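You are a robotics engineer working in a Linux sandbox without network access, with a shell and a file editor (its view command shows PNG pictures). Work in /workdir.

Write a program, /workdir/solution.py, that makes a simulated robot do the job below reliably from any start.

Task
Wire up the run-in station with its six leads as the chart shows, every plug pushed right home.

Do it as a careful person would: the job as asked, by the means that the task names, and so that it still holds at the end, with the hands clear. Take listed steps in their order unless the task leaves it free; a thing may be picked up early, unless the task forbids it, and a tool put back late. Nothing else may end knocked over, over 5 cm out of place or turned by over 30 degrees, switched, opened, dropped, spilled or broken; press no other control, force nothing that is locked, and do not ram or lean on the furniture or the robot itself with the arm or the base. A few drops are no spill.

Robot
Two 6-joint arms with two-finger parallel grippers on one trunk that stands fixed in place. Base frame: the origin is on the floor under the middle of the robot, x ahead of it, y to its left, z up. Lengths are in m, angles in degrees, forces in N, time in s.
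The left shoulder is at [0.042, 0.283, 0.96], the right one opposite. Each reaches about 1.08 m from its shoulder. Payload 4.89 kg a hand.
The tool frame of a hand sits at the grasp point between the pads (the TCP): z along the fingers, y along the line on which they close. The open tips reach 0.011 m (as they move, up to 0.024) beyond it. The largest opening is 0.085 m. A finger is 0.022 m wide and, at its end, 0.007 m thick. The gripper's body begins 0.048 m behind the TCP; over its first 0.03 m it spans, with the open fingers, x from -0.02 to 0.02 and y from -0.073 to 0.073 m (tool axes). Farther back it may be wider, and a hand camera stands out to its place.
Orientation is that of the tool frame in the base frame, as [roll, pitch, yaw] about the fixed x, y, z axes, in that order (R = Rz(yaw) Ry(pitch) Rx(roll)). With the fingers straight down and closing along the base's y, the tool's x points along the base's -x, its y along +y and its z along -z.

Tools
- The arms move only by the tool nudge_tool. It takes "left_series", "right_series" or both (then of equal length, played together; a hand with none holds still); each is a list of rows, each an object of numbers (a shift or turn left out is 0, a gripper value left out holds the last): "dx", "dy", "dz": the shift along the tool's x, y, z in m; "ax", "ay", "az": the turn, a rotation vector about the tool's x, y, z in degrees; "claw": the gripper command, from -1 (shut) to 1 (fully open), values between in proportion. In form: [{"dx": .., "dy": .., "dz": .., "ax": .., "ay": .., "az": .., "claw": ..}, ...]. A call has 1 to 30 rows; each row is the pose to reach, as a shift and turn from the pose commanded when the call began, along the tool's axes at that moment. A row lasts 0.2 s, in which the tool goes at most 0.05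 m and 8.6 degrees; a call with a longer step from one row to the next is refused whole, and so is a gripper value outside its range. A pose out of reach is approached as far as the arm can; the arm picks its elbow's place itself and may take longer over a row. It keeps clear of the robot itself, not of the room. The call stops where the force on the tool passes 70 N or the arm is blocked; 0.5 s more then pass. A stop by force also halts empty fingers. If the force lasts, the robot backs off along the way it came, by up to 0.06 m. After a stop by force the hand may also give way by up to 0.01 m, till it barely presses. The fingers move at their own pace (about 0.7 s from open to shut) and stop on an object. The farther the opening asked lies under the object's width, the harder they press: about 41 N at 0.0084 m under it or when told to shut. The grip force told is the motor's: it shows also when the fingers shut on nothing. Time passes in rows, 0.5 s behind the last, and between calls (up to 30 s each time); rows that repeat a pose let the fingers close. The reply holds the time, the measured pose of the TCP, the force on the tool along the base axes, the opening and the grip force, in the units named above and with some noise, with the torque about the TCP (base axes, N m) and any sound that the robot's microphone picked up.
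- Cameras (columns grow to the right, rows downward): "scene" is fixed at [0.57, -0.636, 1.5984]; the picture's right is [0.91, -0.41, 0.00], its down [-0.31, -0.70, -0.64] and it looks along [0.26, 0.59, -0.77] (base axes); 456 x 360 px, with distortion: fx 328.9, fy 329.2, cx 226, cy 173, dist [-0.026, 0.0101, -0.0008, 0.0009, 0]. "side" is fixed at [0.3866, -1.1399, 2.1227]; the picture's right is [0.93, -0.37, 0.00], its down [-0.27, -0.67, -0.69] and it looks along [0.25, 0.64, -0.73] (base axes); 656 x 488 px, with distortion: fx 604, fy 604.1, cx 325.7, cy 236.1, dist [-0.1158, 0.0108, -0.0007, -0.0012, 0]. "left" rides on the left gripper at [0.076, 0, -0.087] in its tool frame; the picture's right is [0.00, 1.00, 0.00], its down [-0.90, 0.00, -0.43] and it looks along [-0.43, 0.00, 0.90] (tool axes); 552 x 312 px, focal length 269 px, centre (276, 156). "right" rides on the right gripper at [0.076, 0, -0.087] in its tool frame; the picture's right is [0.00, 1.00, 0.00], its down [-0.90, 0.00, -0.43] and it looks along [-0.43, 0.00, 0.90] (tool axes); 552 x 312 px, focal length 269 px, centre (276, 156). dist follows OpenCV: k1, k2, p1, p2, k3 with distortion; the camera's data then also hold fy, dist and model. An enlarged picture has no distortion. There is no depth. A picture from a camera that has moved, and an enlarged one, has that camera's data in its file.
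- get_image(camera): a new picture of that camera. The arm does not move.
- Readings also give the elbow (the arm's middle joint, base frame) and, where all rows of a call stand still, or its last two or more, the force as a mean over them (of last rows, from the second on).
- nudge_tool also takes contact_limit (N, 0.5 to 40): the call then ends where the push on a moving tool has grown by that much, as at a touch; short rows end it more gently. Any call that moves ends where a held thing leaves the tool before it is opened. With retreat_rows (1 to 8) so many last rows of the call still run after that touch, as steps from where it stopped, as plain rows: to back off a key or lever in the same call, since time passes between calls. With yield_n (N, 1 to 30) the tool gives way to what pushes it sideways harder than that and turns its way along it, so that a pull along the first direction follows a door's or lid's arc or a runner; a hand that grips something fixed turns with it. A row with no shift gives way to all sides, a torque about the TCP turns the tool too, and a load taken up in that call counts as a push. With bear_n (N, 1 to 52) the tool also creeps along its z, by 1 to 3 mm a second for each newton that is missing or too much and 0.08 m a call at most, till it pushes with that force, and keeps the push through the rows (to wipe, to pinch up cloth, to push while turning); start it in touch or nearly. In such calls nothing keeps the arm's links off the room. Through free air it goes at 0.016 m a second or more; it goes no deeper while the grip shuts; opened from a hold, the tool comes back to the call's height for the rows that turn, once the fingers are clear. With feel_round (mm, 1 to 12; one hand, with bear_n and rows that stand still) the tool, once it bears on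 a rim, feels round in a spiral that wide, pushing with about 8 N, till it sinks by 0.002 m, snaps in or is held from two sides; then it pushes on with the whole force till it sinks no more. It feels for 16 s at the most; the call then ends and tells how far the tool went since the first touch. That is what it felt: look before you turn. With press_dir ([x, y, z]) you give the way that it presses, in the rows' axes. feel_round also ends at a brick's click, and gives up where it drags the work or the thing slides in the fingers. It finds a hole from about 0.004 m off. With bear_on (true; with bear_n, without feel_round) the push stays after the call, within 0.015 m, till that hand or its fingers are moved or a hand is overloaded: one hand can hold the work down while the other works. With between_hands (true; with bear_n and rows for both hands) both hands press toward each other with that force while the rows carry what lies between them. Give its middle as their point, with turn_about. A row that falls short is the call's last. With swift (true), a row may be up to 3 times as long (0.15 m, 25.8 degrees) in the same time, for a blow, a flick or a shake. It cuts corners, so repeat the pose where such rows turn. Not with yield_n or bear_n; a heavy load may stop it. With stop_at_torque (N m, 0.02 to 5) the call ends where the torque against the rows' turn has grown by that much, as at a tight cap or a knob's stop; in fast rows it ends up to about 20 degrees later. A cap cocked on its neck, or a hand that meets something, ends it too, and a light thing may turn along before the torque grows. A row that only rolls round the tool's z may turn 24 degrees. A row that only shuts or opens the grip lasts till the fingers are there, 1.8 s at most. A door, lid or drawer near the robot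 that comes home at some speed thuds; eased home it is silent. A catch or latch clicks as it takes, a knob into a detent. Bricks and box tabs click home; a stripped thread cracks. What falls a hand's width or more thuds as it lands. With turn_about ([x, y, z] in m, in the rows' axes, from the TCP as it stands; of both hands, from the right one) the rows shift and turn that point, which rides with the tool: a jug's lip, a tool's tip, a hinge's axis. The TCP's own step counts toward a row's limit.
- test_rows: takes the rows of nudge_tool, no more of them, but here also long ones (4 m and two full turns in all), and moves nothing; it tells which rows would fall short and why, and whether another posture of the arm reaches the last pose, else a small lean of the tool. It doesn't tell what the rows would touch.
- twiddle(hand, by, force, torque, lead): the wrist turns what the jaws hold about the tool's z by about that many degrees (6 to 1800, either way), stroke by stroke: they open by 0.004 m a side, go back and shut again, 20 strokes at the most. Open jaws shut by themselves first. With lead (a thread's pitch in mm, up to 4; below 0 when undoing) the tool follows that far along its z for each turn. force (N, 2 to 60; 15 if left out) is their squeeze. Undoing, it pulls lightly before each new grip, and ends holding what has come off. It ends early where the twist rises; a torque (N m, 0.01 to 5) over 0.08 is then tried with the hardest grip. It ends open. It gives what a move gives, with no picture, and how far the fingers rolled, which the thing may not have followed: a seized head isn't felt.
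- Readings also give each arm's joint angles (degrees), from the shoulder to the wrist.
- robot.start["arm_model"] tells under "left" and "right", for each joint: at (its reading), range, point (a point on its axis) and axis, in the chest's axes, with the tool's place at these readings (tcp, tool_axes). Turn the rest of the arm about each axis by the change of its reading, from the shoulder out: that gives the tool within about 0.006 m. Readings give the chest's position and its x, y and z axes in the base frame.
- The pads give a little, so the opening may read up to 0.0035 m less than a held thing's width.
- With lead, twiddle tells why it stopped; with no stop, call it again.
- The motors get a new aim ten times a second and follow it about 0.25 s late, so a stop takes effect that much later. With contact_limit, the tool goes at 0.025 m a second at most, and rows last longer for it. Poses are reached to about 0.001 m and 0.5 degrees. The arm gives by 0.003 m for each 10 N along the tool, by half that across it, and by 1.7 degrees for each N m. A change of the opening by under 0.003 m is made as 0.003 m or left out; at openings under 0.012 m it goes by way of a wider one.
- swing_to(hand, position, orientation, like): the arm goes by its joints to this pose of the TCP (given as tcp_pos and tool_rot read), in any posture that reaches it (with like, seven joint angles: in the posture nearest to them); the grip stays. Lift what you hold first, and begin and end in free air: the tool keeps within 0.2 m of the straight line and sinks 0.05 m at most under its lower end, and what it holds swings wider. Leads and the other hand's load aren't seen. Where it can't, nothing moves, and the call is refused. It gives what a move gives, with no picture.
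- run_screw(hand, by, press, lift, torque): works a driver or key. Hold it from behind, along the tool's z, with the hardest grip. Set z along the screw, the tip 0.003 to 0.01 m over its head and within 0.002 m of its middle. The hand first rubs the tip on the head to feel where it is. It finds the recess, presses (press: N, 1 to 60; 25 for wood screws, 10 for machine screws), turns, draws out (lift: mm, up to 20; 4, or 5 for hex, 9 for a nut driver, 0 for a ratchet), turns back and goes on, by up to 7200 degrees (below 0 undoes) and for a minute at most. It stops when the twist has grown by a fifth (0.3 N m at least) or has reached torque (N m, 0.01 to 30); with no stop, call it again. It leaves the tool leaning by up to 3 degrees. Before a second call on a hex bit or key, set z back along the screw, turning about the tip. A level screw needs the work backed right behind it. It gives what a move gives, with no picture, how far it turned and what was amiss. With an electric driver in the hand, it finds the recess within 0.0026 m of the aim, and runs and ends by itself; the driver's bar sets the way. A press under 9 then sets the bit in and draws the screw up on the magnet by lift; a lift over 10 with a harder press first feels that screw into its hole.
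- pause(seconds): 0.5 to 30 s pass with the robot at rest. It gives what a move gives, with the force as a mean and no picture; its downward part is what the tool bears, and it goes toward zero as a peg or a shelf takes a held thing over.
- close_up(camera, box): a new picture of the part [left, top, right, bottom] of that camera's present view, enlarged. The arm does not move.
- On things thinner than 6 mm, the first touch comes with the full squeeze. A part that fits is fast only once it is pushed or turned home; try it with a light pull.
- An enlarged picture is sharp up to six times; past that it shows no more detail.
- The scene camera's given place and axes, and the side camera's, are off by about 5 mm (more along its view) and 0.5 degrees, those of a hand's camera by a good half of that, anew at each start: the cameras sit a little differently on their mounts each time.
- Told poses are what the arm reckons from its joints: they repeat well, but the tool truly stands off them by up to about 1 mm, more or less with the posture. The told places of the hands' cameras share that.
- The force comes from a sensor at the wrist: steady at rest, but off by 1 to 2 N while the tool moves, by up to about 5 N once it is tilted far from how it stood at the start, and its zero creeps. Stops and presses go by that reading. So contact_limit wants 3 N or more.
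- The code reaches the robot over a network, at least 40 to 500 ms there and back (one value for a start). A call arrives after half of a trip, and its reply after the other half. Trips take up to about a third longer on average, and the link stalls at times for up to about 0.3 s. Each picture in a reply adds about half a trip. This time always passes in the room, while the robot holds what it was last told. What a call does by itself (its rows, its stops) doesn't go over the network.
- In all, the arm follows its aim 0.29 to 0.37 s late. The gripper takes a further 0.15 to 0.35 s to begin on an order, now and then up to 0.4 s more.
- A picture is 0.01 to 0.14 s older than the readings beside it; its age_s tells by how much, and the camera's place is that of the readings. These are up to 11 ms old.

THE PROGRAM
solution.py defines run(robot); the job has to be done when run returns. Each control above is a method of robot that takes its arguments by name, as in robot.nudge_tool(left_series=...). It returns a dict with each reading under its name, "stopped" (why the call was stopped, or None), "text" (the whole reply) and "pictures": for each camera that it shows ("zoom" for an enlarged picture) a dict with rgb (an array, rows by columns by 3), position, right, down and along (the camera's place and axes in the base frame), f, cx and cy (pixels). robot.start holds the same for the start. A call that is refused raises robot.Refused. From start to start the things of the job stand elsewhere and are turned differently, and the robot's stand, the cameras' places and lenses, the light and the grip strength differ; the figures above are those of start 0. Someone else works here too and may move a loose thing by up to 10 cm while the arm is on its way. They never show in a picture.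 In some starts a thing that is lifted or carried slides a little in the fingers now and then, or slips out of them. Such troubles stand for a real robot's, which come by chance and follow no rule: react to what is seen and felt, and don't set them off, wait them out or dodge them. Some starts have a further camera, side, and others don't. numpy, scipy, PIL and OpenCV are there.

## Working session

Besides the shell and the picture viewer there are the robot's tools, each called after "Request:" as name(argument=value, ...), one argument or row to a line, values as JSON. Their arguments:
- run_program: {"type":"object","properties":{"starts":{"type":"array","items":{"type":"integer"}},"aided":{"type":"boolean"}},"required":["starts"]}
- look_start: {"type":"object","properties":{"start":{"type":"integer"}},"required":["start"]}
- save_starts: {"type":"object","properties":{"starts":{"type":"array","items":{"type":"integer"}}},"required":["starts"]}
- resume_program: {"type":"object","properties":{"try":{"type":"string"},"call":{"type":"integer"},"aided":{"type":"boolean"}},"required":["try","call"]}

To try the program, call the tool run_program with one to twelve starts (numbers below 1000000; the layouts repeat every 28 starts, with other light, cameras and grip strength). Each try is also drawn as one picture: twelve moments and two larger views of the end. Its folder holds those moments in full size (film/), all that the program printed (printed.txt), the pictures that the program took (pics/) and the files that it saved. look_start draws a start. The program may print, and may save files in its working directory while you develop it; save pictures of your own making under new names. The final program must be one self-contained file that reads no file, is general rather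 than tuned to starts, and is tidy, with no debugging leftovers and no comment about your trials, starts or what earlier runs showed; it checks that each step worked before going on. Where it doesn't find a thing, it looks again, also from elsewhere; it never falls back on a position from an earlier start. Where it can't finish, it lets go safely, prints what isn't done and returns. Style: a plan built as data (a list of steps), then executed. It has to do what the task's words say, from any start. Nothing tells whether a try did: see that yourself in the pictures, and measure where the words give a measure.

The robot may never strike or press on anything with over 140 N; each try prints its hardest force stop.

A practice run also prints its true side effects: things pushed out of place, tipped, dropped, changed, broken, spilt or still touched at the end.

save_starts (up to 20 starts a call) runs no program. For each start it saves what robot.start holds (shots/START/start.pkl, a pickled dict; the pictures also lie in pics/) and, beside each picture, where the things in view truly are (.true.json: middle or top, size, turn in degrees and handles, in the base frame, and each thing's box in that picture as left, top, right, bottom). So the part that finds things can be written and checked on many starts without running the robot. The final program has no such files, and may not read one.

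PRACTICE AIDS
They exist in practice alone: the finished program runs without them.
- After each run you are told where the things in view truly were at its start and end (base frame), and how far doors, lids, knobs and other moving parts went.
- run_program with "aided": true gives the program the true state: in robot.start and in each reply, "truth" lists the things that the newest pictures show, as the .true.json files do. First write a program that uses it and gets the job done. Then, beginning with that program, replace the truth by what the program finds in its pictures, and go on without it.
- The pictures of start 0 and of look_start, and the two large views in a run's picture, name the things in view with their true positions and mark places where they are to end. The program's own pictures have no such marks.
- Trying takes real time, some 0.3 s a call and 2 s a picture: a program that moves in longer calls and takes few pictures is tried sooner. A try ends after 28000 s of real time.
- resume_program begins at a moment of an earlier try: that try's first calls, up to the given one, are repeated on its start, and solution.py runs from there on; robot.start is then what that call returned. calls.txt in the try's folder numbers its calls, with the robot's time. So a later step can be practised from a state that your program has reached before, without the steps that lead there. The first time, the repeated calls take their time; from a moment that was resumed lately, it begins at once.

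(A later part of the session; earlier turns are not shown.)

```bash
cd /workdir; cat src/7_moves.py
```

```text
# ------------------------------------------------------ taking hold of a lead

# A way to take a lead: the hand, the tool's pose with the fingertips down on the support,
# and the opening to come down with.
Grip = namedtuple("Grip", "hand pose gap")

NOSE = 0.007            # from a plug's front to the pads, when it is held for plugging in
PLAY = 0.0025           # between a plug and each pad, as the fingers come and go
CARRY_HEIGHT = 0.075
TUG = 9                 # the pull at which a lead counts as caught
GIVE = 0.00027          # how far the arm gives, for each newton against the plug
ASKEW = 32              # the roll from which a plug has to be laid flat


def reaching(point, rotation, gap, support):
    """The tool pose whose axis runs through a point and whose fingertips are just down on a support."""
    pose = frame(point, rotation)
    return pose @ frame([0, 0, (support - lowest(pose, gap)) / rotation[2, 2]])


def raised(pose, height):
    return shifted(pose, [0, 0, height])


def roll_of(plug):
    return (angles(plug.pose)[2] + 90) % 180 - 90


def way_down_is_free(cell, pose, gap):
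    boxes = obstacles(cell.plugged)
    return all(clearance(raised(pose, height), gap, boxes, 0.005) > 0.003 for height in (0.004, 0.025, 0.05, 0.08))


def pad_place(plug):
    """The place on a plug's axis, levelled, at which the pads take it for plugging in."""
    return levelled(plug.pose) @ frame([SHAPES[plug.lead].length / 2 - NOSE - PAD_WIDTH / 2, 0, 0])


def plugging_pose(plug, tilt):
    gap = SHAPES[plug.lead].width + 2 * PLAY
    return reaching(pad_place(plug)[:3, 3], fingers_down(angles(plug.pose)[0], tilt), gap, support_of(plug))


def plugging_grip(cell, plug, socket):
    """A grip with which a plug can be taken where it lies and pushed into a socket; else None."""
    gap = max(SHAPES[plug.lead].width, girth(plug)[0]) + 2 * PLAY
    for tilt in (10, 5, 15, 20, 25, 30):
        pose = plugging_pose(plug, tilt)
        home = seated(socket) @ inverse(levelled(plug.pose)) @ pose
        hands = cell.able([pose, raised(pose, 0.08), home, raised(home, 0.05), shifted(home, [-0.08, 0, 0.06])])
        if hands and way_down_is_free(cell, pose, gap) and clearance(home, gap, obstacles(cell.plugged), 0.005) > MM:
            return Grip(hands[0], pose, gap)
    return None


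def lifting_grip(cell, pose, width, support):
    """A grip, as upright as may be, about a place on a lead that runs along the pose's x; else None."""
    gap = max(width + 2 * PLAY, 0.015)
    yaw = (angles(pose)[0] + 90) % 180 - 90
    for tilt, about in product((0, 10, 20), (0, 180)):
        tool = reaching(pose[:3, 3], fingers_down(yaw + about, tilt), gap, support)
        hands = cell.able([tool, raised(tool, 0.08)])
        if hands and way_down_is_free(cell, tool, gap):
            return Grip(hands[0], tool, gap)
    return None


def hover(grip, plug):
    """Bring the fingers over a plug and check on it once more. Returns the grip and the plug, corrected."""
    hand = grip.hand
    hand.travel(raised(grip.pose, 0.08), gap=grip.gap, settle=0)
    hand.move(raised(grip.pose, 0.03), stride=0.02, settle=2)
    seen, misfit = fit_plug([hand.picture(plug.pose[:3, 3], 2)], plug, (0.002, 0.003, 0.0003, 0.3, 0.3, 4))
    note('hover', plug.lead, between(plug.pose, seen.pose) * [1e3, 1e3, 1e3, 1, 1, 1], round(misfit, 2))
    if misfit > 0.42 or apart(seen.pose, plug.pose) > 0.006:
        raise Setback(f"the {plug.lead} plug has moved")
    change = levelled(seen.pose) @ inverse(levelled(plug.pose))
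    change[2, 3] = 0
    return grip._replace(pose=change @ grip.pose), seen


def touch_down(hand, pose, height):
    """Lower the hand by way of a height above a pose till it touches. Returns how far above the pose that is."""
    if not hand.move(raised(pose, height), stride=0.005, settle=0, contact_limit=7):
        hand.move(raised(pose, -0.004), stride=0.002, contact_limit=4)
    return hand.pose[2, 3] - pose[2, 3]


def brush_aside(grip):
    """Spread the fingers on the cables they have landed on, to clear the way down."""
    hand, boxes = grip.hand, obstacles(grip.hand.cell.plugged)
    for gap in grip.gap + np.array([0.028, 0.02, 0.012]):
        pose = raised(hand.pose, fingertip(gap) - fingertip(grip.gap) - MM)
        if clearance(pose, gap, boxes, 0.005) > MM:
            hand.nudge([pose] * 5, gap=gap)
            break
    hand.shift([0, 0, 0.014], stride=0.007, settle=0)
    hand.set_gap(grip.gap)


def come_down(grip, top, highest):
    """Lower the fingers about a lead, from its top to at least the highest touch that will do."""
    touch = touch_down(grip.hand, grip.pose, top)
    if highest < touch < 0.016:
        brush_aside(grip)
        note('brushed', round(touch * 1e3, 1))
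        touch = touch_down(grip.hand, grip.pose, top)
    note('touch', round(touch * 1e3, 1), round(highest * 1e3, 1))
    if touch > highest:
        raise Setback("something lies under the fingers")


def shut(hand, least, most):
    """Shut the fingers just above where they touched. Returns whether the opening ends within limits; if not, lets go."""
    gap = hand.gap
    hand.nudge([raised(hand.pose, 0.7 * MM)] * 2)
    hand.set_gap(0)
    note('closed', round(hand.gap * 1e3, 1), hand.reading('gripper_force'))
    hand.holding = least < hand.gap < most
    if not hand.holding:
        hand.set_gap(gap)
        hand.shift([0, 0, 0.08], stride=0.015, settle=0)
    return hand.holding


def carry(hand, *goals):
    """Move a held lead through some poses, gently enough to notice if it catches or slips out."""
    gap = hand.gap
    stopped = hand.move(*goals, stride=0.03, contact_limit=TUG)
    if hand.gap < 0.6 * gap:
        raise Setback("the lead slipped out of the fingers")
    if stopped or not hand.is_at(goals[-1]):
        raise Setback("the lead could not be carried all the way")


def carry_to(hand, goal, *onward):
    """Lift a held lead over the others, carry it to above a pose and on through further poses."""
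    height = max(CARRY_HEIGHT, lowest(hand.pose, hand.gap) + 0.02)
    carry(hand, raised(hand.pose, height - lowest(hand.pose, hand.gap)))
    carry(hand, *hand.way_to(raised(goal, height - lowest(goal, hand.gap)), 0.03), *onward)


def let_go(hand):
    """Open the fingers a little and draw them clear."""
    hand.set_gap(max(hand.gap + 2 * PLAY, 0.013))
    hand.holding = False
    hand.move(hand.pose @ frame([0, 0, -0.02]), raised(hand.pose @ frame([0, 0, -0.03]), 0.05), stride=0.015, settle=0)


def lay_down(hand):
    """Lower a held lead on to what lies below it and let go."""
    height = lowest(hand.pose, hand.gap)
    touch_down(hand, raised(hand.pose, -height), min(0.014, height))
    hand.nudge([raised(hand.pose, MM + PLAY * abs(hand.pose[2, 1]))] * 2)
    let_go(hand)


def recover(hand):
    """After a setback: lay down what the hand holds, clear of the units, and lift the hand."""
    height = lowest(hand.pose, hand.gap)
    if hand.holding:
        if hand.gap > CABLE / 2 and height > 0.016 and not UNIT_HEIGHT - 2 * MM < height < UNIT_HEIGHT + 0.006:
            hand.shift([min(0, -0.09 - hand.pose[0, 3]), 0, 0], stride=0.01, contact_limit=2 * TUG)
            lay_down(hand)
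        else:
            let_go(hand)
    elif height < 0.08:
        hand.shift([0, 0, 0.09 - height], stride=0.015)


# ------------------------------------------------------------ setting plugs free

def raking_pose(cell, place, half_width):
    """Where shut fingers can come down behind a part of a lead near the units, or else on it: (hand, pose)."""
    boxes = obstacles(cell.plugged)
    for tilt, lean, back in product((8, 20, 35, 50), (0, -15, 15, -30, 30), (0, 3 * MM, 6 * MM)):
        pose = reaching([0, place[1], 0], fingers_down(0, tilt, lean), 0, 0)
        x, _, z = transform(pose, hand_surface(0.0)).T
        heel, front = x[z < MM].min(), x[z < UNIT_HEIGHT + 0.004].max()
        pose = shifted(pose, [min(place[0] + half_width + 0.003 - heel, -0.002 - front) - back, 0, 0])
        way = [pose, raised(pose, 0.012), shifted(pose, [-0.03, 0, 0]), shifted(pose, [-0.06, 0, 0])]
        hands = cell.able(way + [shifted(pose, [-0.04, 0, 0.09])])
        if hands and all(clearance(p, 0, boxes, 0.005) > 0.0015 for p in way):
            return hands[0], pose
    return None


def rake(plug, hand, pose):
    """Draw a plug away from the units with the shut fingers. Returns where it should lie then."""
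    top = plug.pose[2, 3] + girth(plug)[1] / 2
    above = raised(pose, top + 0.010)
    hand.travel(shifted(above, [-0.04, 0, 0.06]), gap=0, settle=0)
    blocked = hand.move(shifted(above, [-0.02, 0, 0]), above, stride=0.015, contact_limit=8)
    touch = top + 0.010 if blocked else touch_down(hand, pose, top + 0.006)
    note('rake', plug.lead, round(touch * 1e3, 1), pose[:3, 3] * 1e3)
    if touch > top + 0.006:
        hand.move(shifted(above, [-0.04, 0, 0.01]), stride=0.015)
        raise Setback("something is in the fingers' way")
    stroke = max(0.075 + plug.pose[0, 3], 0.02)
    start = raised(hand.pose, -1.5 * MM if touch > 1.5 * MM else MM)
    hand.move(start, shifted(start, [-stroke - 0.005, 0, 0]), stride=0.005, contact_limit=20)
    hand.move(raised(hand.pose, 0.02), shifted(hand.pose, [-0.02, 0, 0.08]), stride=0.02, settle=0)
    return plug._replace(pose=shifted(plug.pose, [-stroke, 0, 0]))


def move_aside(cell, socket, grip, places, leans):
    """Carry a held lead so that its plug comes to lie at the first of some places that will do.

    The hand lays it down with one of some leans. Returns where the plug should lie then.
    """
    plug, hand = cell.loose[socket], grip.hand
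    held = inverse(levelled(plug.pose)) @ grip.pose

    def goals():
        for place, lean in product(places, leans):
            goal = place @ frame(rotation=turn(roll=lean)) @ held
            goal = raised(goal, -lowest(goal, grip.gap))
            if (goal[0, 3] > -0.23 and hand in cell.able([goal, raised(goal, 0.08)])
                    and way_down_is_free(cell, goal, grip.gap)):
                yield place, goal

    choices = list(islice(goals(), 150))
    if not choices:
        raise Setback(f"there is no room for the {plug.lead} plug")
    handy = (choice for choice in choices if plugging_grip(cell, plug._replace(pose=choice[0]), socket))
    place, goal = next(handy, None) or min(choices, key=lambda choice: abs(choice[0][1, 3] - socket.y))
    note('move aside', plug.lead, plug.pose[:3, 3] * 1e3, place[:3, 3] * 1e3, angles(place)[0].round(), leans)
    cell.failures.append((plug.lead, "lay", place))
    carry_to(hand, goal)
    lay_down(hand)
    return plug._replace(pose=place)


def ways_to_free(cell, plug, views, cable):
    """The ways in which a plug could be moved: (cost, kind, place, grip or stroke)."""
    (width, height), support = girth(plug), support_of(plug)
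    ways = []
    for along in (-0.003, 0.003, -0.010, 0.010, -0.017, 0.017):
        pose = levelled(plug.pose) @ frame([along, 0, 0])
        grip = lifting_grip(cell, pose, width, support)
        if grip:
            top = plug.pose[2, 3] - support + height / 2
            over = crowding(views[:2], plug, pose, 0.013, (0, 0.35 * width), [top + CABLE / 2])
            beside = crowding(views[:2], plug, pose, 0.013, (width / 2, grip.gap / 2 + 0.008), [0.002, 0.01, 0.02])
            ways.append((2 * over + 0.1 * beside + 700 * abs(along), "body", pose, grip))
    for index, pose in list(enumerate(cable))[2::3]:
        grip = lifting_grip(cell, pose, CABLE, 0)
        if grip:
            shown = [view for view in views[:2] if view.shows(pose[:3, 3], 40)] or views[2:]
            beside = crowding(shown, plug, pose, 0.014, (0, grip.gap / 2 + 0.008), [0.002, 0.01, 0.02])
            ways.append((25 + 1.2 * index + beside + abs(roll_of(plug)) / 2, "cable", pose, grip))
    if support == 0 and plug.pose[0, 3] > -0.075:
        shape = SHAPES[plug.lead]
        neck = levelled(plug.pose) @ frame([-shape.length / 2 - 2 * RELIEF, 0, 0])
        far = transform(plug.pose, np.vstack(plug_parts(plug.lead)))[:, 0].max()
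        would_roll = shape.round and far > -0.027
        for cost, pose, half_width in ((100 if would_roll else 45, plug.pose, far - plug.pose[0, 3]), (50, neck, CABLE)):
            stroke = raking_pose(cell, pose[:3, 3], half_width)
            ways += [(cost, "rake", pose, stroke)] if stroke else []
    return ways


def set_free(cell, socket, views, places=None):
    """Bring a socket's plug to a better place, or to one of some given places, in the most promising way.

    Returns whether it was carried there; if not, it has only been raked away from the units.
    """
    plug = cell.loose[socket]
    shape, support = SHAPES[plug.lead], support_of(plug)
    overhead = cell.look([-0.12, np.clip(plug.pose[1, 3], -0.45, 0.45), 0], OVERHEAD, 1.4)
    if overhead is None:
        raise Setback(f"the {plug.lead} plug is out of sight")
    cable = trace_cable(overhead, plug, cell.plugged) if support == 0 else []
    ways = [(cost + 6 * cell.tries[socket, kind] + 25 * cell.tried(plug.lead, kind, place, 0.008), kind, place, way)
            for cost, kind, place, way in ways_to_free(cell, plug, views + [overhead], cable)]
    if not ways:
        raise Setback(f"the {plug.lead} plug cannot be got at")
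    note('ways', [(round(w[0]), w[1]) for w in sorted(ways, key=lambda w: w[0])[:5]])
    _, kind, place, way = min(ways, key=lambda way: way[0])
    cell.tries[socket, kind] += 1
    cell.failures.append((plug.lead, kind, place))
    if kind == "rake":
        cell.loose[socket] = rake(plug, *way)
        return False
    leans = (0,)
    if kind == "body":
        way, plug = hover(way, plug)
        cell.loose[socket] = plug
        height = girth(plug)[1] if abs(roll_of(plug)) > 20 else shape.height
        middle = max(plug.pose[2, 3] - support - 1.5 * MM, height / 2)
        come_down(way, middle + height / 2 + 0.007, middle + (0 if shape.round else height / 2 - 0.003))
        limits = shape.height - 0.003, shape.width + 0.0028
        if abs(roll_of(plug)) > ASKEW:
            flip = (-1) ** cell.tries[socket, "lean"] if abs(roll_of(plug)) > 70 else 1
            leans = -np.sign(roll_of(plug)) * flip * np.array([min(abs(roll_of(plug)), 55), -55])
            cell.tries[socket, "lean"] += 1
    else:
        way.hand.travel(raised(way.pose, 0.08), gap=way.gap, settle=0)
        way.hand.move(raised(way.pose, 0.03), stride=0.02, settle=0)
        come_down(way, 0.011, 0.002)
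        limits = 0.0005, CABLE + 0.002
    if not shut(way.hand, *limits):
        raise Setback("the fingers did not shut on the lead alone")
    cell.loose[socket] = move_aside(cell, socket, way, places or free_places(cell, socket, overhead), leans)
    return True


# ------------------------------------------------------------------ plugging in

FLUSH = 0.002           # how far a plug that is home may seem to stand out


def pick_up(grip, plug):
    """Take a plug deep between the pads. Returns its pose in the tool frame, or None if something is in their way."""
    hand, shape = grip.hand, SHAPES[plug.lead]
    grip, plug = hover(grip, plug)
    touch = touch_down(hand, grip.pose, girth(plug)[1] + 0.004)
    note('touch', round(touch * 1e3, 1))
    if touch > 0.002:
        hand.move(raised(grip.pose, 0.08), stride=0.02, settle=0)
        return None
    if not shut(hand, shape.width - 0.002, shape.width + 0.002):
        return None
    lying = levelled(plug.pose)
    lying[2, 3] = max(support_of(plug) + shape.height / 2, lying[2, 3] - 2 * MM) + np.clip(touch, -MM, MM)
    held = inverse(hand.pose) @ lying
    return frame(held[:3, 3] * [1, 0, 1], turn(pitch=np.degrees(np.arcsin(held[2, 0])) - 180))


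def waiting_pose(held, socket):
    """The tool's pose before a socket at which its camera sees the held plug against the table."""
    height = 0.05
    eye = transform(inverse(held), CAMERA[:3, 3]) - [SHAPES[socket.lead].length / 2 + SHAPES[socket.lead].tip, 0, 0]
    back = SHAPES[socket.lead].tip + 0.012 - height * eye[0] / eye[2]
    return shifted(seated(socket), [-back, 0, height - SOCKET_HEIGHT]) @ inverse(held)


def check_hold(hand, held, socket):
    """See how a plug lies in the fingers by now. Returns its pose in the tool frame."""
    shape = SHAPES[socket.lead]
    plug = Plug(socket.lead, hand.pose @ held)
    doubt = (0.002, 0.0005, 0.0008, 0.1 if shape.round else 5, 8, 0.7)
    seen, misfit = fit_plug([hand.picture(plug.pose[:3, 3], 3)], plug, doubt, "held")
    *shift, roll, pitch, _ = between(plug.pose, seen.pose)
    note('in hand', plug.lead, between(plug.pose, seen.pose) * [1e3, 1e3, 1e3, 1, 1, 1], round(misfit, 2), held[:3, 3] * 1e3, round(angles(held)[1], 1))
    if misfit > 0.5:
        raise Setback(f"the {plug.lead} plug lies badly in the fingers")
    # One view tells shift and pitch only roughly, and the outline leans the pitch one way: small ones are ignored.
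    pitch += -2.5 if plug.lead in PLAIN else 2.5
    slid, tipped = np.linalg.norm(shift) > 0.004, not -8 < pitch < 3.5
    return held @ twist(np.r_[np.multiply(shift, slid), roll, pitch * tipped, 0])


def aim(hand, held, socket):
    """Bring a held plug in front of its socket by the hand's camera. Returns the tool's pose for it to be home."""
    tip = SHAPES[socket.lead].tip
    home = seated(socket) @ inverse(held)
    if clearance(home, hand.gap, obstacles(hand.cell.plugged), 0.005) < -MM:
        raise Setback(f"the {socket.lead} plug lies badly in the fingers")
    carry(hand, shifted(home, [-tip - 0.03, 0, 0.012]), shifted(home, [-tip - 0.02, 0, 0]))
    seen = find_socket(hand.picture(mouth(socket), 3), socket, 0.004)
    note('socket', socket.name, None if seen is None else (seen - mouth(socket)) * 1e3)
    return home if seen is None else shifted(home, seen - mouth(socket))


def steady_force(hand):
    hand.nudge([hand.pose] * 2)
    return hand.force


def relax(hand, zero):
    """Give way till the held plug bears no load."""
    for _ in range(2):
        load = steady_force(hand) - zero
        if np.linalg.norm(load) < 3:
            break
        hand.nudge([shifted(hand.pose, GIVE * load * [1, 0.6, 0.6])] * 2)


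def is_held_by_socket(hand):
    """Whether the plug resists a small step to the side."""
    start = hand.pose
    stopped = hand.shift([0, 0.004, 0], stride=0.001, contact_limit=4)
    hand.move(start)
    note('captive', bool(stopped))
    return bool(stopped)


def enter(hand, home, socket, zero):
    """Lead the tip into the socket, feeling for it if it meets the rim. Returns whether it went in."""
    def is_in():
        depth, *across = hand.pose[:3, 3] - home[:3, 3] + [SHAPES[socket.lead].tip, 0, 0]
        if depth > 0.003 and np.linalg.norm(across) < 0.003:
            return True
        relax(hand, zero)
        return is_held_by_socket(hand)

    hand.move(shifted(home, [0.002, 0, 0]), stride=0.0012, contact_limit=12)
    note('entered', round((hand.pose[0, 3] - home[0, 3] + SHAPES[socket.lead].tip) * 1e3, 1), (hand.pose[:3, 3] - home[:3, 3]) * 1e3, hand.cell.snaps)
    if is_in():
        return True
    hand.nudge([hand.pose] * 2, bear_n=12, feel_round=4, press_dir=hand.pose[0, :3].tolist())
    note('felt', round((hand.pose[0, 3] - home[0, 3] + SHAPES[socket.lead].tip) * 1e3, 1), (hand.pose[:3, 3] - home[:3, 3]) * 1e3, hand.force, hand.cell.snaps)
    return is_in()


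def press_home(hand, zero, farthest, snaps):
    """Push straight on, harder if no snap is heard, and after a snap lightly once more."""
    def press(force, stride):
        missing = force - (zero[0] - hand.force[0])
        way = farthest - hand.pose[0, 3] + GIVE * missing
        if missing > 3 and way > 0:
            hand.shift([way, 0, 0], stride=stride, contact_limit=float(min(missing, 40)))
        note('pressed', force, round((farthest - hand.pose[0, 3]) * 1e3, 1), hand.force - zero, hand.cell.snaps - snaps)

    for force, stride in ((26, 0.0012), (46, 0.0025)):
        if hand.cell.snaps == snaps:
            press(force, stride)
    if hand.cell.snaps > snaps:
        press(18, 0.0012)
    relax(hand, zero)


def insert(cell, hand, held, socket):
    """Carry a held plug to its socket, push it home and let go."""
    carry_to(hand, waiting_pose(held, socket), waiting_pose(held, socket))
    for _ in range(3):
        held = check_hold(hand, held, socket)
        home = aim(hand, held, socket)
        carry(hand, shifted(home, [-SHAPES[socket.lead].tip - 0.005, 0, 0]))
        zero, snaps = steady_force(hand), cell.snaps
        if enter(hand, home, socket, zero):
            press_home(hand, zero, home[0, 3] + 0.003, snaps)
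            note('seated', (inverse(hand.pose) @ seated(socket))[:3, 3] * 1e3, (hand.pose[:3, 3] - home[:3, 3]) * 1e3)
            if cell.snaps > snaps or is_held_by_socket(hand):
                break
        hand.move(shifted(hand.pose, [-0.025, 0, 0]), waiting_pose(held, socket), stride=0.01)
    else:
        raise Setback(f"the {socket.lead} plug did not find {socket.name}")
    cell.plugged.add(socket)
    (cell.pressed if cell.snaps > snaps else cell.doubtful).add(socket)
    let_go(hand)


def push_from_behind(cell, socket, out):
    """Shut the fingers behind a plug that stands out of its socket, and push it home by its shoulders."""
    gap, boxes = 0.016, obstacles(cell.plugged - {socket})
    place = mouth(socket) - [SHAPES[socket.lead].length + max(out, 0) + 0.003 + PAD_WIDTH / 2, 0, 0]
    for tilt in (0, 5, 10, 15, 20):
        pose = reaching(place, fingers_down(0, tilt), gap, SOCKET_HEIGHT - 0.005)
        home = shifted(pose, [max(out, 0) + 0.003, 0, 0])
        hands = cell.able([home, raised(pose, 0.06)])
        if hands and clearance(home, gap, boxes, 0.005) > 2 * MM:
            break
    else:
        raise Setback(f"the plug in {socket.name} cannot be got at")
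    hand = hands[0]
    hand.travel(raised(pose, 0.06), gap=gap, settle=0)
    if hand.move(pose, stride=0.01, contact_limit=6):
        raise Setback("something lies under the fingers")
    zero = steady_force(hand)
    hand.set_gap(0)
    note('from behind', socket.name, round(hand.gap * 1e3, 1))
    there = hand.gap > CABLE
    if there:
        press_home(hand, zero, home[0, 3] + 0.002, cell.snaps)
    let_go(hand)
    return there
```

```bash
cd /workdir; cat src/8_plan.py; ls dev; nproc
```

```text
# -------------------------------------------------------------------- the plan

Step = namedtuple("Step", "action socket")
ROUNDS = 40
LANES = (-0.18, -0.135, -0.09)
CLEAN = 12              # square mm of other leads that may show where the fingers go


def hemmed_in(cell, plug):
    """Whether a plug lies where the fingers cannot come down about it."""
    return support_of(plug) > 0 or not way_down_is_free(cell, plugging_pose(plug, 10), SHAPES[plug.lead].width + 0.007)


def lies_ready(plug, views, tries):
    """Whether a plug lies flat on its support, with no other lead on it or beside it.

    The more often the robot has tried to set it free, the more it leaves to the fingers' touch.
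    """
    shape = SHAPES[plug.lead]
    side = shape.width / 2
    beside = crowding(views, plug, pad_place(plug), 0.014, (side, side + PLAY + 0.008), [0.002, 0.01, 0.02])
    over = crowding(views, plug, levelled(plug.pose), 0.024, (0, side), [shape.height + CABLE / 2, 0.02])
    lifted = plug.pose[2, 3] - support_of(plug) - girth(plug)[1] / 2
    note('crowding', beside, over, round(lifted * 1e3, 1))
    clean = over <= CLEAN * (1 + tries) and beside <= CLEAN * 4 ** tries
    return clean and abs(roll_of(plug)) < ASKEW and lifted < 0.0025 * (1 + tries)


def lane_places(cell, socket):
    """Places farther out for a lead's outer plug, on a lane of its own; the best first.

    With the plug at the best one, the lead's other end lies on its own side of the driver.
    """
    plug, side = cell.loose[socket], outward(socket)
    taken = [cell.loose[other].pose[0, 3] for other in cell.loose
             if other != socket and outward(other) == side and cell.tries[other, haul]]
    lane = max(LANES, key=lambda x: min([0.03] + [abs(x - other) for other in taken]))
    farthest = min(abs(partner(socket).y) + LEAD_LENGTH - 0.005, TABLE_END - 0.045)
    plugs = [laid(plug.lead, (lane, side * far), side * 90, 0, 0)
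             for far in np.arange(farthest, side * plug.pose[1, 3] + 0.04, -0.02)]
    return [plug.pose for plug in plugs if plugging_grip(cell, plug, socket)]


def haul(cell, socket):
    """Draw a lead outward by its outer plug, so that it no longer overlaps the leads of the other side."""
    for _ in range(5):
        _, views = examine(cell, socket)
        places = lane_places(cell, socket)
        if not places or set_free(cell, socket, views, places):
            return
    raise Setback(f"the {socket.lead} plug stays hemmed in")


def draw_out(cell, socket):
    """Get a socket's plug away from the units."""
    for _ in range(6):
        plug, views = examine(cell, socket)
        if not hemmed_in(cell, plug):
            return
        set_free(cell, socket, views)
    raise Setback(f"the {socket.lead} plug stays hemmed in")


def connect(cell, socket):
    """Take a socket's plug, after setting it free of the other leads if need be, and push it in."""
    for _ in range(5):
        plug, views = examine(cell, socket)
        grip = plugging_grip(cell, plug, socket)
        if grip and lies_ready(plug, views, cell.tries[socket, "body"] + cell.tries[socket, "cable"]):
            held = pick_up(grip, plug)
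            if held is not None:
                insert(cell, grip.hand, held, socket)
                if len(cell.plugged) == len(SOCKETS):
                    cell.doubtful |= cell.plugged
                return
        set_free(cell, socket, views)
    raise Setback(f"the {socket.lead} plug stays entangled")


def check(cell, socket):
    """See that a socket's plug is right home, and push it once more if it may not be."""
    out = standing_out(cell, socket)
    while out is not None and (out > FLUSH or socket not in cell.pressed) and cell.tries[socket, "push"] < 3:
        cell.tries[socket, "push"] += 1
        out = standing_out(cell, socket) if push_from_behind(cell, socket, out) else None
        cell.pressed.add(socket)
    cell.doubtful.discard(socket)
    cell.proud.discard(socket)
    if out is None:
        cell.plugged.discard(socket)
        cell.pressed.discard(socket)
    elif out > FLUSH or socket not in cell.pressed:
        cell.proud.add(socket)


def in_order(cell, sockets):
    """Sockets in such an order that a lead is not laid over a plug that is still to be taken."""
    left, order = list(sockets), []

    def cost(socket):
        low, high = sorted((socket.y, partner(socket).y))
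        reach = min(cell.loose[socket].pose[0, 3], -0.11) - 0.04
        places = [cell.loose[other].pose[:2, 3] for other in left if other != socket]
        buried = sum(1 if x > reach else 0.6 for x, y in places if low - 0.03 < y < high + 0.03)
        nested = abs(socket.y) * (1 if socket in UNIT_SOCKETS else -1)
        other_hand = bool(order) and outward(order[-1]) != outward(socket)
        return buried + nested + 0.3 * other_hand + 1.5 * cell.tries[socket, connect]

    while left:
        order.append(min(left, key=cost))
        left.remove(order[-1])
    return order


def make_plan(cell):
    """List the steps of the first stage that has any due.

    The leads are first drawn apart to their sides, then plugged into the driver, then into the units.
    """
    def due(action, sockets):
        return [socket for socket in sockets if cell.tries[socket, action] < 3]

    if cell.doubtful:
        return [Step(check, socket) for socket in sorted(cell.doubtful, key=lambda socket: (outward(socket), socket.y))]
    survey(cell)
    loose = dict(sorted(cell.loose.items(), key=lambda item: (outward(item[0]), item[1].pose[0, 3])))
    outer = [socket for socket in loose if socket in UNIT_SOCKETS and partner(socket) not in cell.plugged]
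    next_up = due(connect, [socket for socket in loose if socket in DRIVER_SOCKETS]) or list(loose)
    stages = [(draw_out, due(draw_out, [socket for socket in loose if support_of(loose[socket]) > 0])),
              (haul, due(haul, [socket for socket in outer if lane_places(cell, socket)])),
              (draw_out, due(draw_out, [socket for socket in next_up if hemmed_in(cell, loose[socket])])),
              (connect, in_order(cell, next_up))]
    return next(([Step(action, socket) for socket in sockets] for action, sockets in stages if sockets), [])


def execute(cell, steps):
    """Carry out steps till one of them casts doubt on a plug."""
    for step in steps:
        cell.tries[step.socket, step.action] += 1
        cell.wing = outward(step.socket)
        note('STEP', step.action.__name__, step.socket.name, cell.reply['clock'])
        step.action(cell, step.socket)
        if cell.doubtful and step.action is not check:
            return


def attempt(action, *arguments):
    """Do something; on a setback, say so. Returns whether it went through."""
    try:
        action(*arguments)
    except Setback as setback:
        note('SETBACK', setback)
        return False
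    return True


def run(robot):
    cell = Cell(robot)
    if attempt(locate_station, cell):
        for _ in range(ROUNDS):
            if len(cell.plugged) == len(SOCKETS) and not cell.doubtful:
                break
            if not attempt(lambda: execute(cell, make_plan(cell))):
                for hand in cell.hands:
                    attempt(recover, hand)
    for hand in cell.both:
        attempt(hand.park)
    undone = [socket for socket in SOCKETS if socket not in cell.plugged - cell.doubtful - cell.proud]
    for socket in undone:
        print(f"Not done: the {socket.lead} lead is not home in {socket.name}.")
    if not undone:
        print("All twelve plugs are home.")
ba.pkl
ba.py
ba2.py
base.py
cal.pkl
coarse.pkl
collect.py
e1.py
e2.py
e3.py
e4.py
e5.py
e6.py
e7.py
e8.py
ed.py
flip.py
geo.py
hd.py
held.py
hook.py
ins.py
keys.pkl
lay.py
lay2.py
lay3.py
lib.py
obs.pkl
ortho.py
ov.py
ov2.py
prof.py
rakes.py
reach.py
sheet.py
src_015
src_planF
state.py
steps.py
t.py
t10.py
t11.py
t12.py
t13.py
t14.py
t15.py
t16.py
t17.py
t18.py
t19.py
t2.py
t20.py
t3.py
t4.py
t5.py
t6.py
t7.py
t8.py
t9.py
2
```

```bash
cd /workdir; cp -r src dev/src_planG; ls runs | tail -20; cd dev; cat steps.py; for r in 021_start115 021_start117 021_start118; do echo == $r; python steps.py $r; done
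```

```text
019_start97
019_start98
020_start100
020_start109
020_start84
020_start88
020_start92
020_start93
021_start113
021_start114
021_start115
021_start117
021_start118
021_start119
021_start122
021_start123
021_start125
021_start126
021_start129
021_start131
import sys,glob,re
for d in sorted(sum([glob.glob(f'/workdir/runs/{a}*') for a in sys.argv[1:]],[])):
    out=[]
    for l in open(d+'/notes.txt'):
        w=l.split()
        if w[2]=='STEP':
            if w[3]!='check': out.append(('|' if w[3]=='connect' else '|>' if w[3]=='haul' else '|~')+''.join(x[:4] if x!='DRIVER' else '' for x in w[4:-1]).lower()[:6]+('*' if w[4]=='DRIVER' else ''))
        elif w[2]=='rake': out.append('r')
        elif w[2]=='ways': out.append(re.findall(r"'(\w)",l)[0].replace('r',''))
        elif w[2]=='felt': out.append('f')
        elif w[2]=='from': out.append('P')
        elif w[2]=='SETBACK': out.append(f" <{w[0]} {' '.join(w[3:]).replace('the ','')[:32]}> ")
    print(d.split('start')[1],''.join(out))
== 021_start115
115 |>netwb|>dockbb|>lamprb|>poweunb|>readb|>dockab|~powe* <206 black plug cannot be got at> |>netwb|>lampb|~powe* <300 black plug cannot be got at> |>readb|~powe* <376 black plug cannot be got at> |>netwb|>poweunb|~poweun <478 black plug cannot be got at> |~poweun <512 black plug cannot be got at> |~poweun <548 black plug cannot be got at> |>readb|>poweun <602 black plug cannot be got at> |net*b <646 something lies under fingers> |powe* <683 black plug cannot be got at> |lamp*|out1*b|scan*b|out2*b <845 something lies under fingers> 
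== 021_start117
117 |~lamp*b|>netwb|>lampb <130 something lies under fingers> |>lampb|>dockbb|>poweunb|>readb|>dockab|>netwb|>lampb|>readb|>dockab|>netwb|>readb|~out1*rr|lamp*bbbbb <645 green plug stays entangled> |out1*|powe*b|scan*cbc|out2*|lamp*|net*b|dockb|lamp|netw|dockab|readb|poweun <1153 lead could not be carried all wa> 
== 021_start118
118 |>netwb|>lampb|>dockbb|>poweunb|>readb|>dockab|>netwb|>lampb|>dockbb|>dockab|>lampb|>dockbb|>dockab|net*|lamp*b|powe*|scan*fP|>readb|~out1*b <606 something lies under fingers> |~out1*b|~scan*c <666 white plug is no longer where it> |>readb|out1*b <742 something lies under fingers> |out2*|out1*b <800 lead slipped out of fingers> |scan*bbbbb <915 white plug stays entangled> |out1*b|scan*bbbbb <1075 white plug stays entangled> |dockbb|lamp|netw|docka|read|poweun|scan*b <1269 something lies under fingers> 
```

```bash
cd /workdir/dev; cat lib.py ov.py state.py t20.py ed.py
```

```text
import glob,pickle,sys,time,os
sys.path.insert(0,'/workdir/dev')
from sheet import sheet as contact
for _f in sorted(glob.glob('/workdir/src/*.py')): exec(compile(open(_f).read(),_f,'exec'))
def note(*a): print(*a)
np.set_printoptions(precision=1,suppress=True,linewidth=200)
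def load(run):
    d=run if run.startswith('/') else sorted(glob.glob(f'/workdir/runs/{run}*'))[-1]
    out=[]
    with open(d+'/views.pkl','rb') as f:
        while True:
            try: x=pickle.load(f)
            except Exception: break
            v=View.__new__(View); v.maps=v.tone=None; v.__dict__.update(x); v.rgb=cv2.imdecode(x['rgb'],1); v.index=len(out); out.append(v)
    return out
def show(ims,cols=3,scale=1.0,labels=None,flip=False): contact(ims,'/workdir/view/m.png',cols,scale,labels,flip)
def showv(V,cols=3,scale=1.0): show([v.rgb for v in V],cols,scale,[f"{v.index} c{v.call} {v.tag.split('<')[0]}" for v in V],True)
def body_pose(t):
    c=t['name'].split()[0]; sh=SHAPES[c]
    return c, t['pose']@frame([-(sh.tip-RELIEF)/2,0,0])
def draw(v,plug,col=(255,0,255),im=None,k=1):
    im=cv2.resize(v.rgb,None,fx=k,fy=k,interpolation=cv2.INTER_CUBIC) if im is None else im
    for part in plug_parts(plug.lead):
        h=cv2.convexHull(np.int32(((v.project(transform(plug.pose,part))+.5)*k-.5)*16)); cv2.polylines(im,[h],True,col,1,cv2.LINE_AA,4)
    return im
def crop(v,plug,size=.035,out=200,extra=()):
    c=v.project(plug.pose[:3,3]); r=size*v.focal/transform(inverse(v.pose),plug.pose[:3,3])[2]; k=out/2/r
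    w=View.__new__(View); w.__dict__.update(v.__dict__); w.focal=v.focal*k; w.centre=(v.centre-c)*k+out/2
    w.rgb=cv2.warpAffine(v.rgb,np.array([[k,0,out/2-k*c[0]],[0,k,out/2-k*c[1]]]),(out,out),flags=cv2.INTER_CUBIC)
    im=draw(w,plug)
    for p in extra: draw(w,p,(0,255,255),im)
    return im
PAL=dict(black=(90,90,90),white=(255,255,255),red=(255,0,0),blue=(0,80,255),green=(0,220,0),yellow=(255,220,0))
def classes(v): return np.clip(sum(lead_maps(v)[c][...,None]*np.array(PAL[c]) for c in PAL),0,255).astype(np.uint8)
if __name__=='__main__':
    V=load(sys.argv[1]); showv([V[i] for i in eval(sys.argv[2]) if i<len(V)],int(sys.argv[3]),float(sys.argv[4]))
from lib import *
def mosaics(run):
    V=load(run); T=[v for v in V if 'survey' in v.tag and abs(v.point[2])<.01 and min(abs(abs(v.point[1])-.15),abs(abs(v.point[1])-.45))<.01]
    G=[];out=[]
    for v in T:
        if G and v.index==G[-1][-1].index+1 and len(G[-1])<4: G[-1].append(v)
        else: G.append([v])
    for T in G:
        s=level_sheet([-.115,0,.005],(1.32,.33),.0014); P=s.points()
        im=np.zeros(s.size[::-1]+(3,),np.uint8); best=np.full(s.size[::-1],9.)
        for v in T:
            f=v.flatten(s); dd=np.abs(P[...,1]-v.point[1]); m=(f.max(-1)>0)&(dd<best); im[m]=f[m]; best[m]=dd[m]
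        out.append((im,f"{run.split('start')[1]} c{T[0].call} t{T[0].clock:.0f}"))
    return out
if __name__=='__main__':
    A=[]
    for a in sys.argv[1:]:
        run,_,sel=a.partition(':'); M=mosaics(run); A+=[M[i] for i in eval(sel) if i<len(M)] if sel else M
    show([a[0] for a in A],2,1,[a[1] for a in A])
# prints code that restores the calibration of a run: python state.py RUN
from lib import *
V=load(sys.argv[1]); S={}
for v in V:
    if 'calibrate' not in v.tag and 'locate' not in v.tag: S[v.side]=(v.station.tolist(),v.mount.tolist())
tone=[v.tone for v in V if v.tone is not None][-1].tolist()
print(f'''
def restore(robot, plugged=()):
    cell = Cell(robot); cell.located = True; S = {S!r}
    for h in cell.both:
        if h.side in S:
            h.station, h.mount = map(np.array, S[h.side]); cell.hands.append(h); h.tones = [np.array({tone})]
        else: h.station = np.array(list(S.values())[0][0])
    cell.plugged = {{s for s in SOCKETS if s.name in plugged}}; cell.pressed = set(cell.plugged)
    return cell
def true(cell, lead, near):
    h = cell.hands[0]
    T = [inverse(h.station) @ frame(t['centre'], turn(t['yaw'] + 90)) for t in cell.reply.get('truth') or [] if t['name'] == lead + ' lead plug']
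    if not T: return None
    T = min(T, key=lambda p: np.linalg.norm(p[:2, 3] - near[:2])); return np.r_[T[:3, 3] * 1e3, angles(T)[0]]
''')
from lib import *
def note(*a): pass
V=load(sys.argv[1]); S={}
class R: start={}; 
cell=Cell(R); cell.located=True
for v in V:
    if 'calibrate' not in v.tag and 'locate' not in v.tag: S[v.side]=v.station
for h in cell.both:
    if h.side in S: h.station=S[h.side]; cell.hands.append(h)
views=[v for v in V if 'survey' in v.tag][:3]
import lib
def fake(cell,leads,support,stances,x,places):
    out=[]
    if support or stances is not OVERHEAD: return out
    for v in views:
        for lead in leads: out+=spot_plugs(v,lead,set(),0,v.point,(.54,.3))
    return out
lib.sweep=fake
t=time.time(); P=make_plan(cell); print(time.time()-t)
for st in P:
    cell.wing=outward(st.socket); cell.tries[st.socket,st.action]+=1
    pl=lane_places(cell,st.socket); print(st.action.__name__,st.socket.name,cell.loose[st.socket].pose[:2,3]*1e3,len(pl),pl[0][:2,3]*1e3 if pl else None)
    if pl: cell.loose[st.socket]=cell.loose[st.socket]._replace(pose=pl[0])
print([s.name for s in in_order(cell,[s for s in cell.loose if s in DRIVER_SOCKETS])])
def sub(path, old, new):
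    p='/workdir/src/'+path; s=open(p).read()
    assert s.count(old)==1, (path, s.count(old), old[:60])
    open(p,'w').write(s.replace(old,new))
def block(path, start, end, new):
    p='/workdir/src/'+path; s=open(p).read()
    a=s.index(start); b=s.index(end,a+1) if end else len(s)
    open(p,'w').write(s[:a]+new+s[b:])
```

```bash
cd /workdir/dev; python steps.py 020 021; python ov.py 021_start117 021_start118
```

```text
100 |>netwb|>dockbb|>lampb|>poweunb|>readb|>dockab|~lamp*r|~out2*rr|net*|lamp*b|powe*|scan*|out2*b|out1*b|dockb|lamp|netw|docka|read|poweun
109 |>netwb|>dockbb|>lamprb|>poweunb|>readb|>dockab|~lamp*c|net*b|lamp*b|powe*|scan*b|out2*|out1*b <419 something lies under fingers> |~out1*b|out1*b|dockbbb|lamp|netw|dockab|read|poweun
84 |>netwb|>dockbrb|>lamprb|>poweunb|>readb|>dockarb|~lamp*r|~out1*r|powe*|scan*|out2*b <359 fingers did not shut on lead alo> |net*|lamp*b|out1*b <466 fingers did not shut on lead alo> |~out1*rc|out2*|out1*|dockbbbbb|lamp <710 green plug is no longer where it> |docka|read|poweun|netw|lampb <848 something lies under fingers> |lampb
88 |>netwb|>dockbb|>lampb <95 lead slipped out of fingers> |>lampb|>poweunb|>readb|>dockarrb|net*|lamp*b <279 something lies under fingers> |powe*|lamp*b|scan*b <373 fingers did not shut on lead alo> |out1*b <397 fingers did not shut on lead alo> |out2*b|scan*b <475 something lies under fingers> |out1*bb|scan*|dockb|lamp|netw|dockab|read|poweun
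92 |>netwb|>dockbb|>lamprb|>poweunb|>readb|>dockab|~out1*c|~lamp*r|~out2*rr|net*|lamp*|powe*|scan*|out2*|out1*|dockbb|lamp|netw|docka|read|poweun
93 |>netwb|>dockbb|>lampb|>readb|>dockab|>poweunb|>dockbb|powe*b|scan*|out2*b|net*b <348 lead slipped out of fingers> |lamp*b|out1*|net*|dockb|lamp|netw|dockab|read|poweun
113 |>netwb|>dockbb|>lampb|>poweunb|>dockab|>readb|>netwb|>dockbb|>dockab|>netwb|>dockab|~lamp*r|net*b|lamp*bP|powe*|scan*cccb <566 something lies under fingers> |>readb|out1*b <633 blue plug has moved> |scan*bbcbc <753 white plug stays entangled> |out2*|out1*|scan*|dockbb|lamp|netw|docka|read|poweun
114 |>netwb|>lampb|>dockbrb|>poweunb|>readb|>dockac|>netwb|>poweunb <208 there is no room for black plug> |>poweunb <231 there is no room for black plug> |>readb <254 there is no room for white plug> |>readb <277 there is no room for white plug> |>dockab|>netwb|>dockab <356 there is no room for red plug> |~out1*rrrr|~lamp*r|powe*|scan*|out2*|net*b|lamp*b|out1*|dockb|lamp|netw|docka|read|poweun
115 |>netwb|>dockbb|>lamprb|>poweunb|>readb|>dockab|~powe* <206 black plug cannot be got at> |>netwb|>lampb|~powe* <300 black plug cannot be got at> |>readb|~powe* <376 black plug cannot be got at> |>netwb|>poweunb|~poweun <478 black plug cannot be got at> |~poweun <512 black plug cannot be got at> |~poweun <548 black plug cannot be got at> |>readb|>poweun <602 black plug cannot be got at> |net*b <646 something lies under fingers> |powe* <683 black plug cannot be got at> |lamp*|out1*b|scan*b|out2*b <845 something lies under fingers> 
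117 |~lamp*b|>netwb|>lampb <130 something lies under fingers> |>lampb|>dockbb|>poweunb|>readb|>dockab|>netwb|>lampb|>readb|>dockab|>netwb|>readb|~out1*rr|lamp*bbbbb <645 green plug stays entangled> |out1*|powe*b|scan*cbc|out2*|lamp*|net*b|dockb|lamp|netw|dockab|readb|poweun <1153 lead could not be carried all wa> 
118 |>netwb|>lampb|>dockbb|>poweunb|>readb|>dockab|>netwb|>lampb|>dockbb|>dockab|>lampb|>dockbb|>dockab|net*|lamp*b|powe*|scan*fP|>readb|~out1*b <606 something lies under fingers> |~out1*b|~scan*c <666 white plug is no longer where it> |>readb|out1*b <742 something lies under fingers> |out2*|out1*b <800 lead slipped out of fingers> |scan*bbbbb <915 white plug stays entangled> |out1*b|scan*bbbbb <1075 white plug stays entangled> |dockbb|lamp|netw|docka|read|poweun|scan*b <1269 something lies under fingers> 
119 |>netwb|>lampb|>dockbb|>readb|>dockab|>poweunb|>dockbb|~out1*r|net*|lamp*b|powe*|scan*|out2*|out1*b|dockb|lamp|netw|dockab|read|poweun
122 |>netwb|>lampb|>dockbrc|>poweunb|>readb|>dockab|>lampb|>dockbb|>readb|>lampb|>readb|net*|lamp*b|out1*|powe*|scan*b <459 something lies under fingers> |out2*b|scan*b <535 lead slipped out of fingers> |scan*b|dockbb|lamp|netw|docka|read|poweun
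123 |>netwb|>lampb|>dockbb|>dockab|>poweun <125 black plug is no longer where it> |>poweunb|>readrrb|>netwb|>poweunb|>netwb|~out1*r|~lamp*r|powe*b|scan*|lamp*b|out1*|out2*|net*|dockb|lamp|netw|docka|read|poweun
125 |>netwb|>lampb|>dockbb|>poweunb|>readb|>dockac|~powe* <193 black plug cannot be got at> |~powe* <229 black plug cannot be got at> |~powe* <263 black plug cannot be got at> |>lampb|>dockbb|>poweunb|>dockbb|>poweunb|~out2*r|lamp*b|net*|out1*bbbbb <721 blue plug stays entangled> |powe*|scan*b|out2*|out1*|dockb|lamp|netw|dockabbbbc <1056 red plug stays entangled> |read|poweun|docka
126 |~scan*b|>netwb|>lampb|>dockbrb|>poweunb|>readb|>dockab|~out1*rr|~lamp*r|powe*|scan*b <323 lead slipped out of fingers> |lamp*b|net*|out1*|out2*|scan*|dockb|lamp|netw|dockab|read|poweun
129 |>lampb|>netwb|>dockbrb|>poweunb|>readb|>dockab|~out1*r|~net*rr|net*b|lamp*|powe*|scan*|out2*|out1*|dockb|lamp|netw|docka|read|poweun
131 |>netwb|>dockbb|>lampb|>readb|>poweunb|>dockarrb|>netwb|>dockbb|>readb|>poweunb|>dockbb|~lamp*r|scan*b|powe*b|out2*|net*|lamp*|out1*|dockbb|lamp|netw|docka|readb|poweun
```

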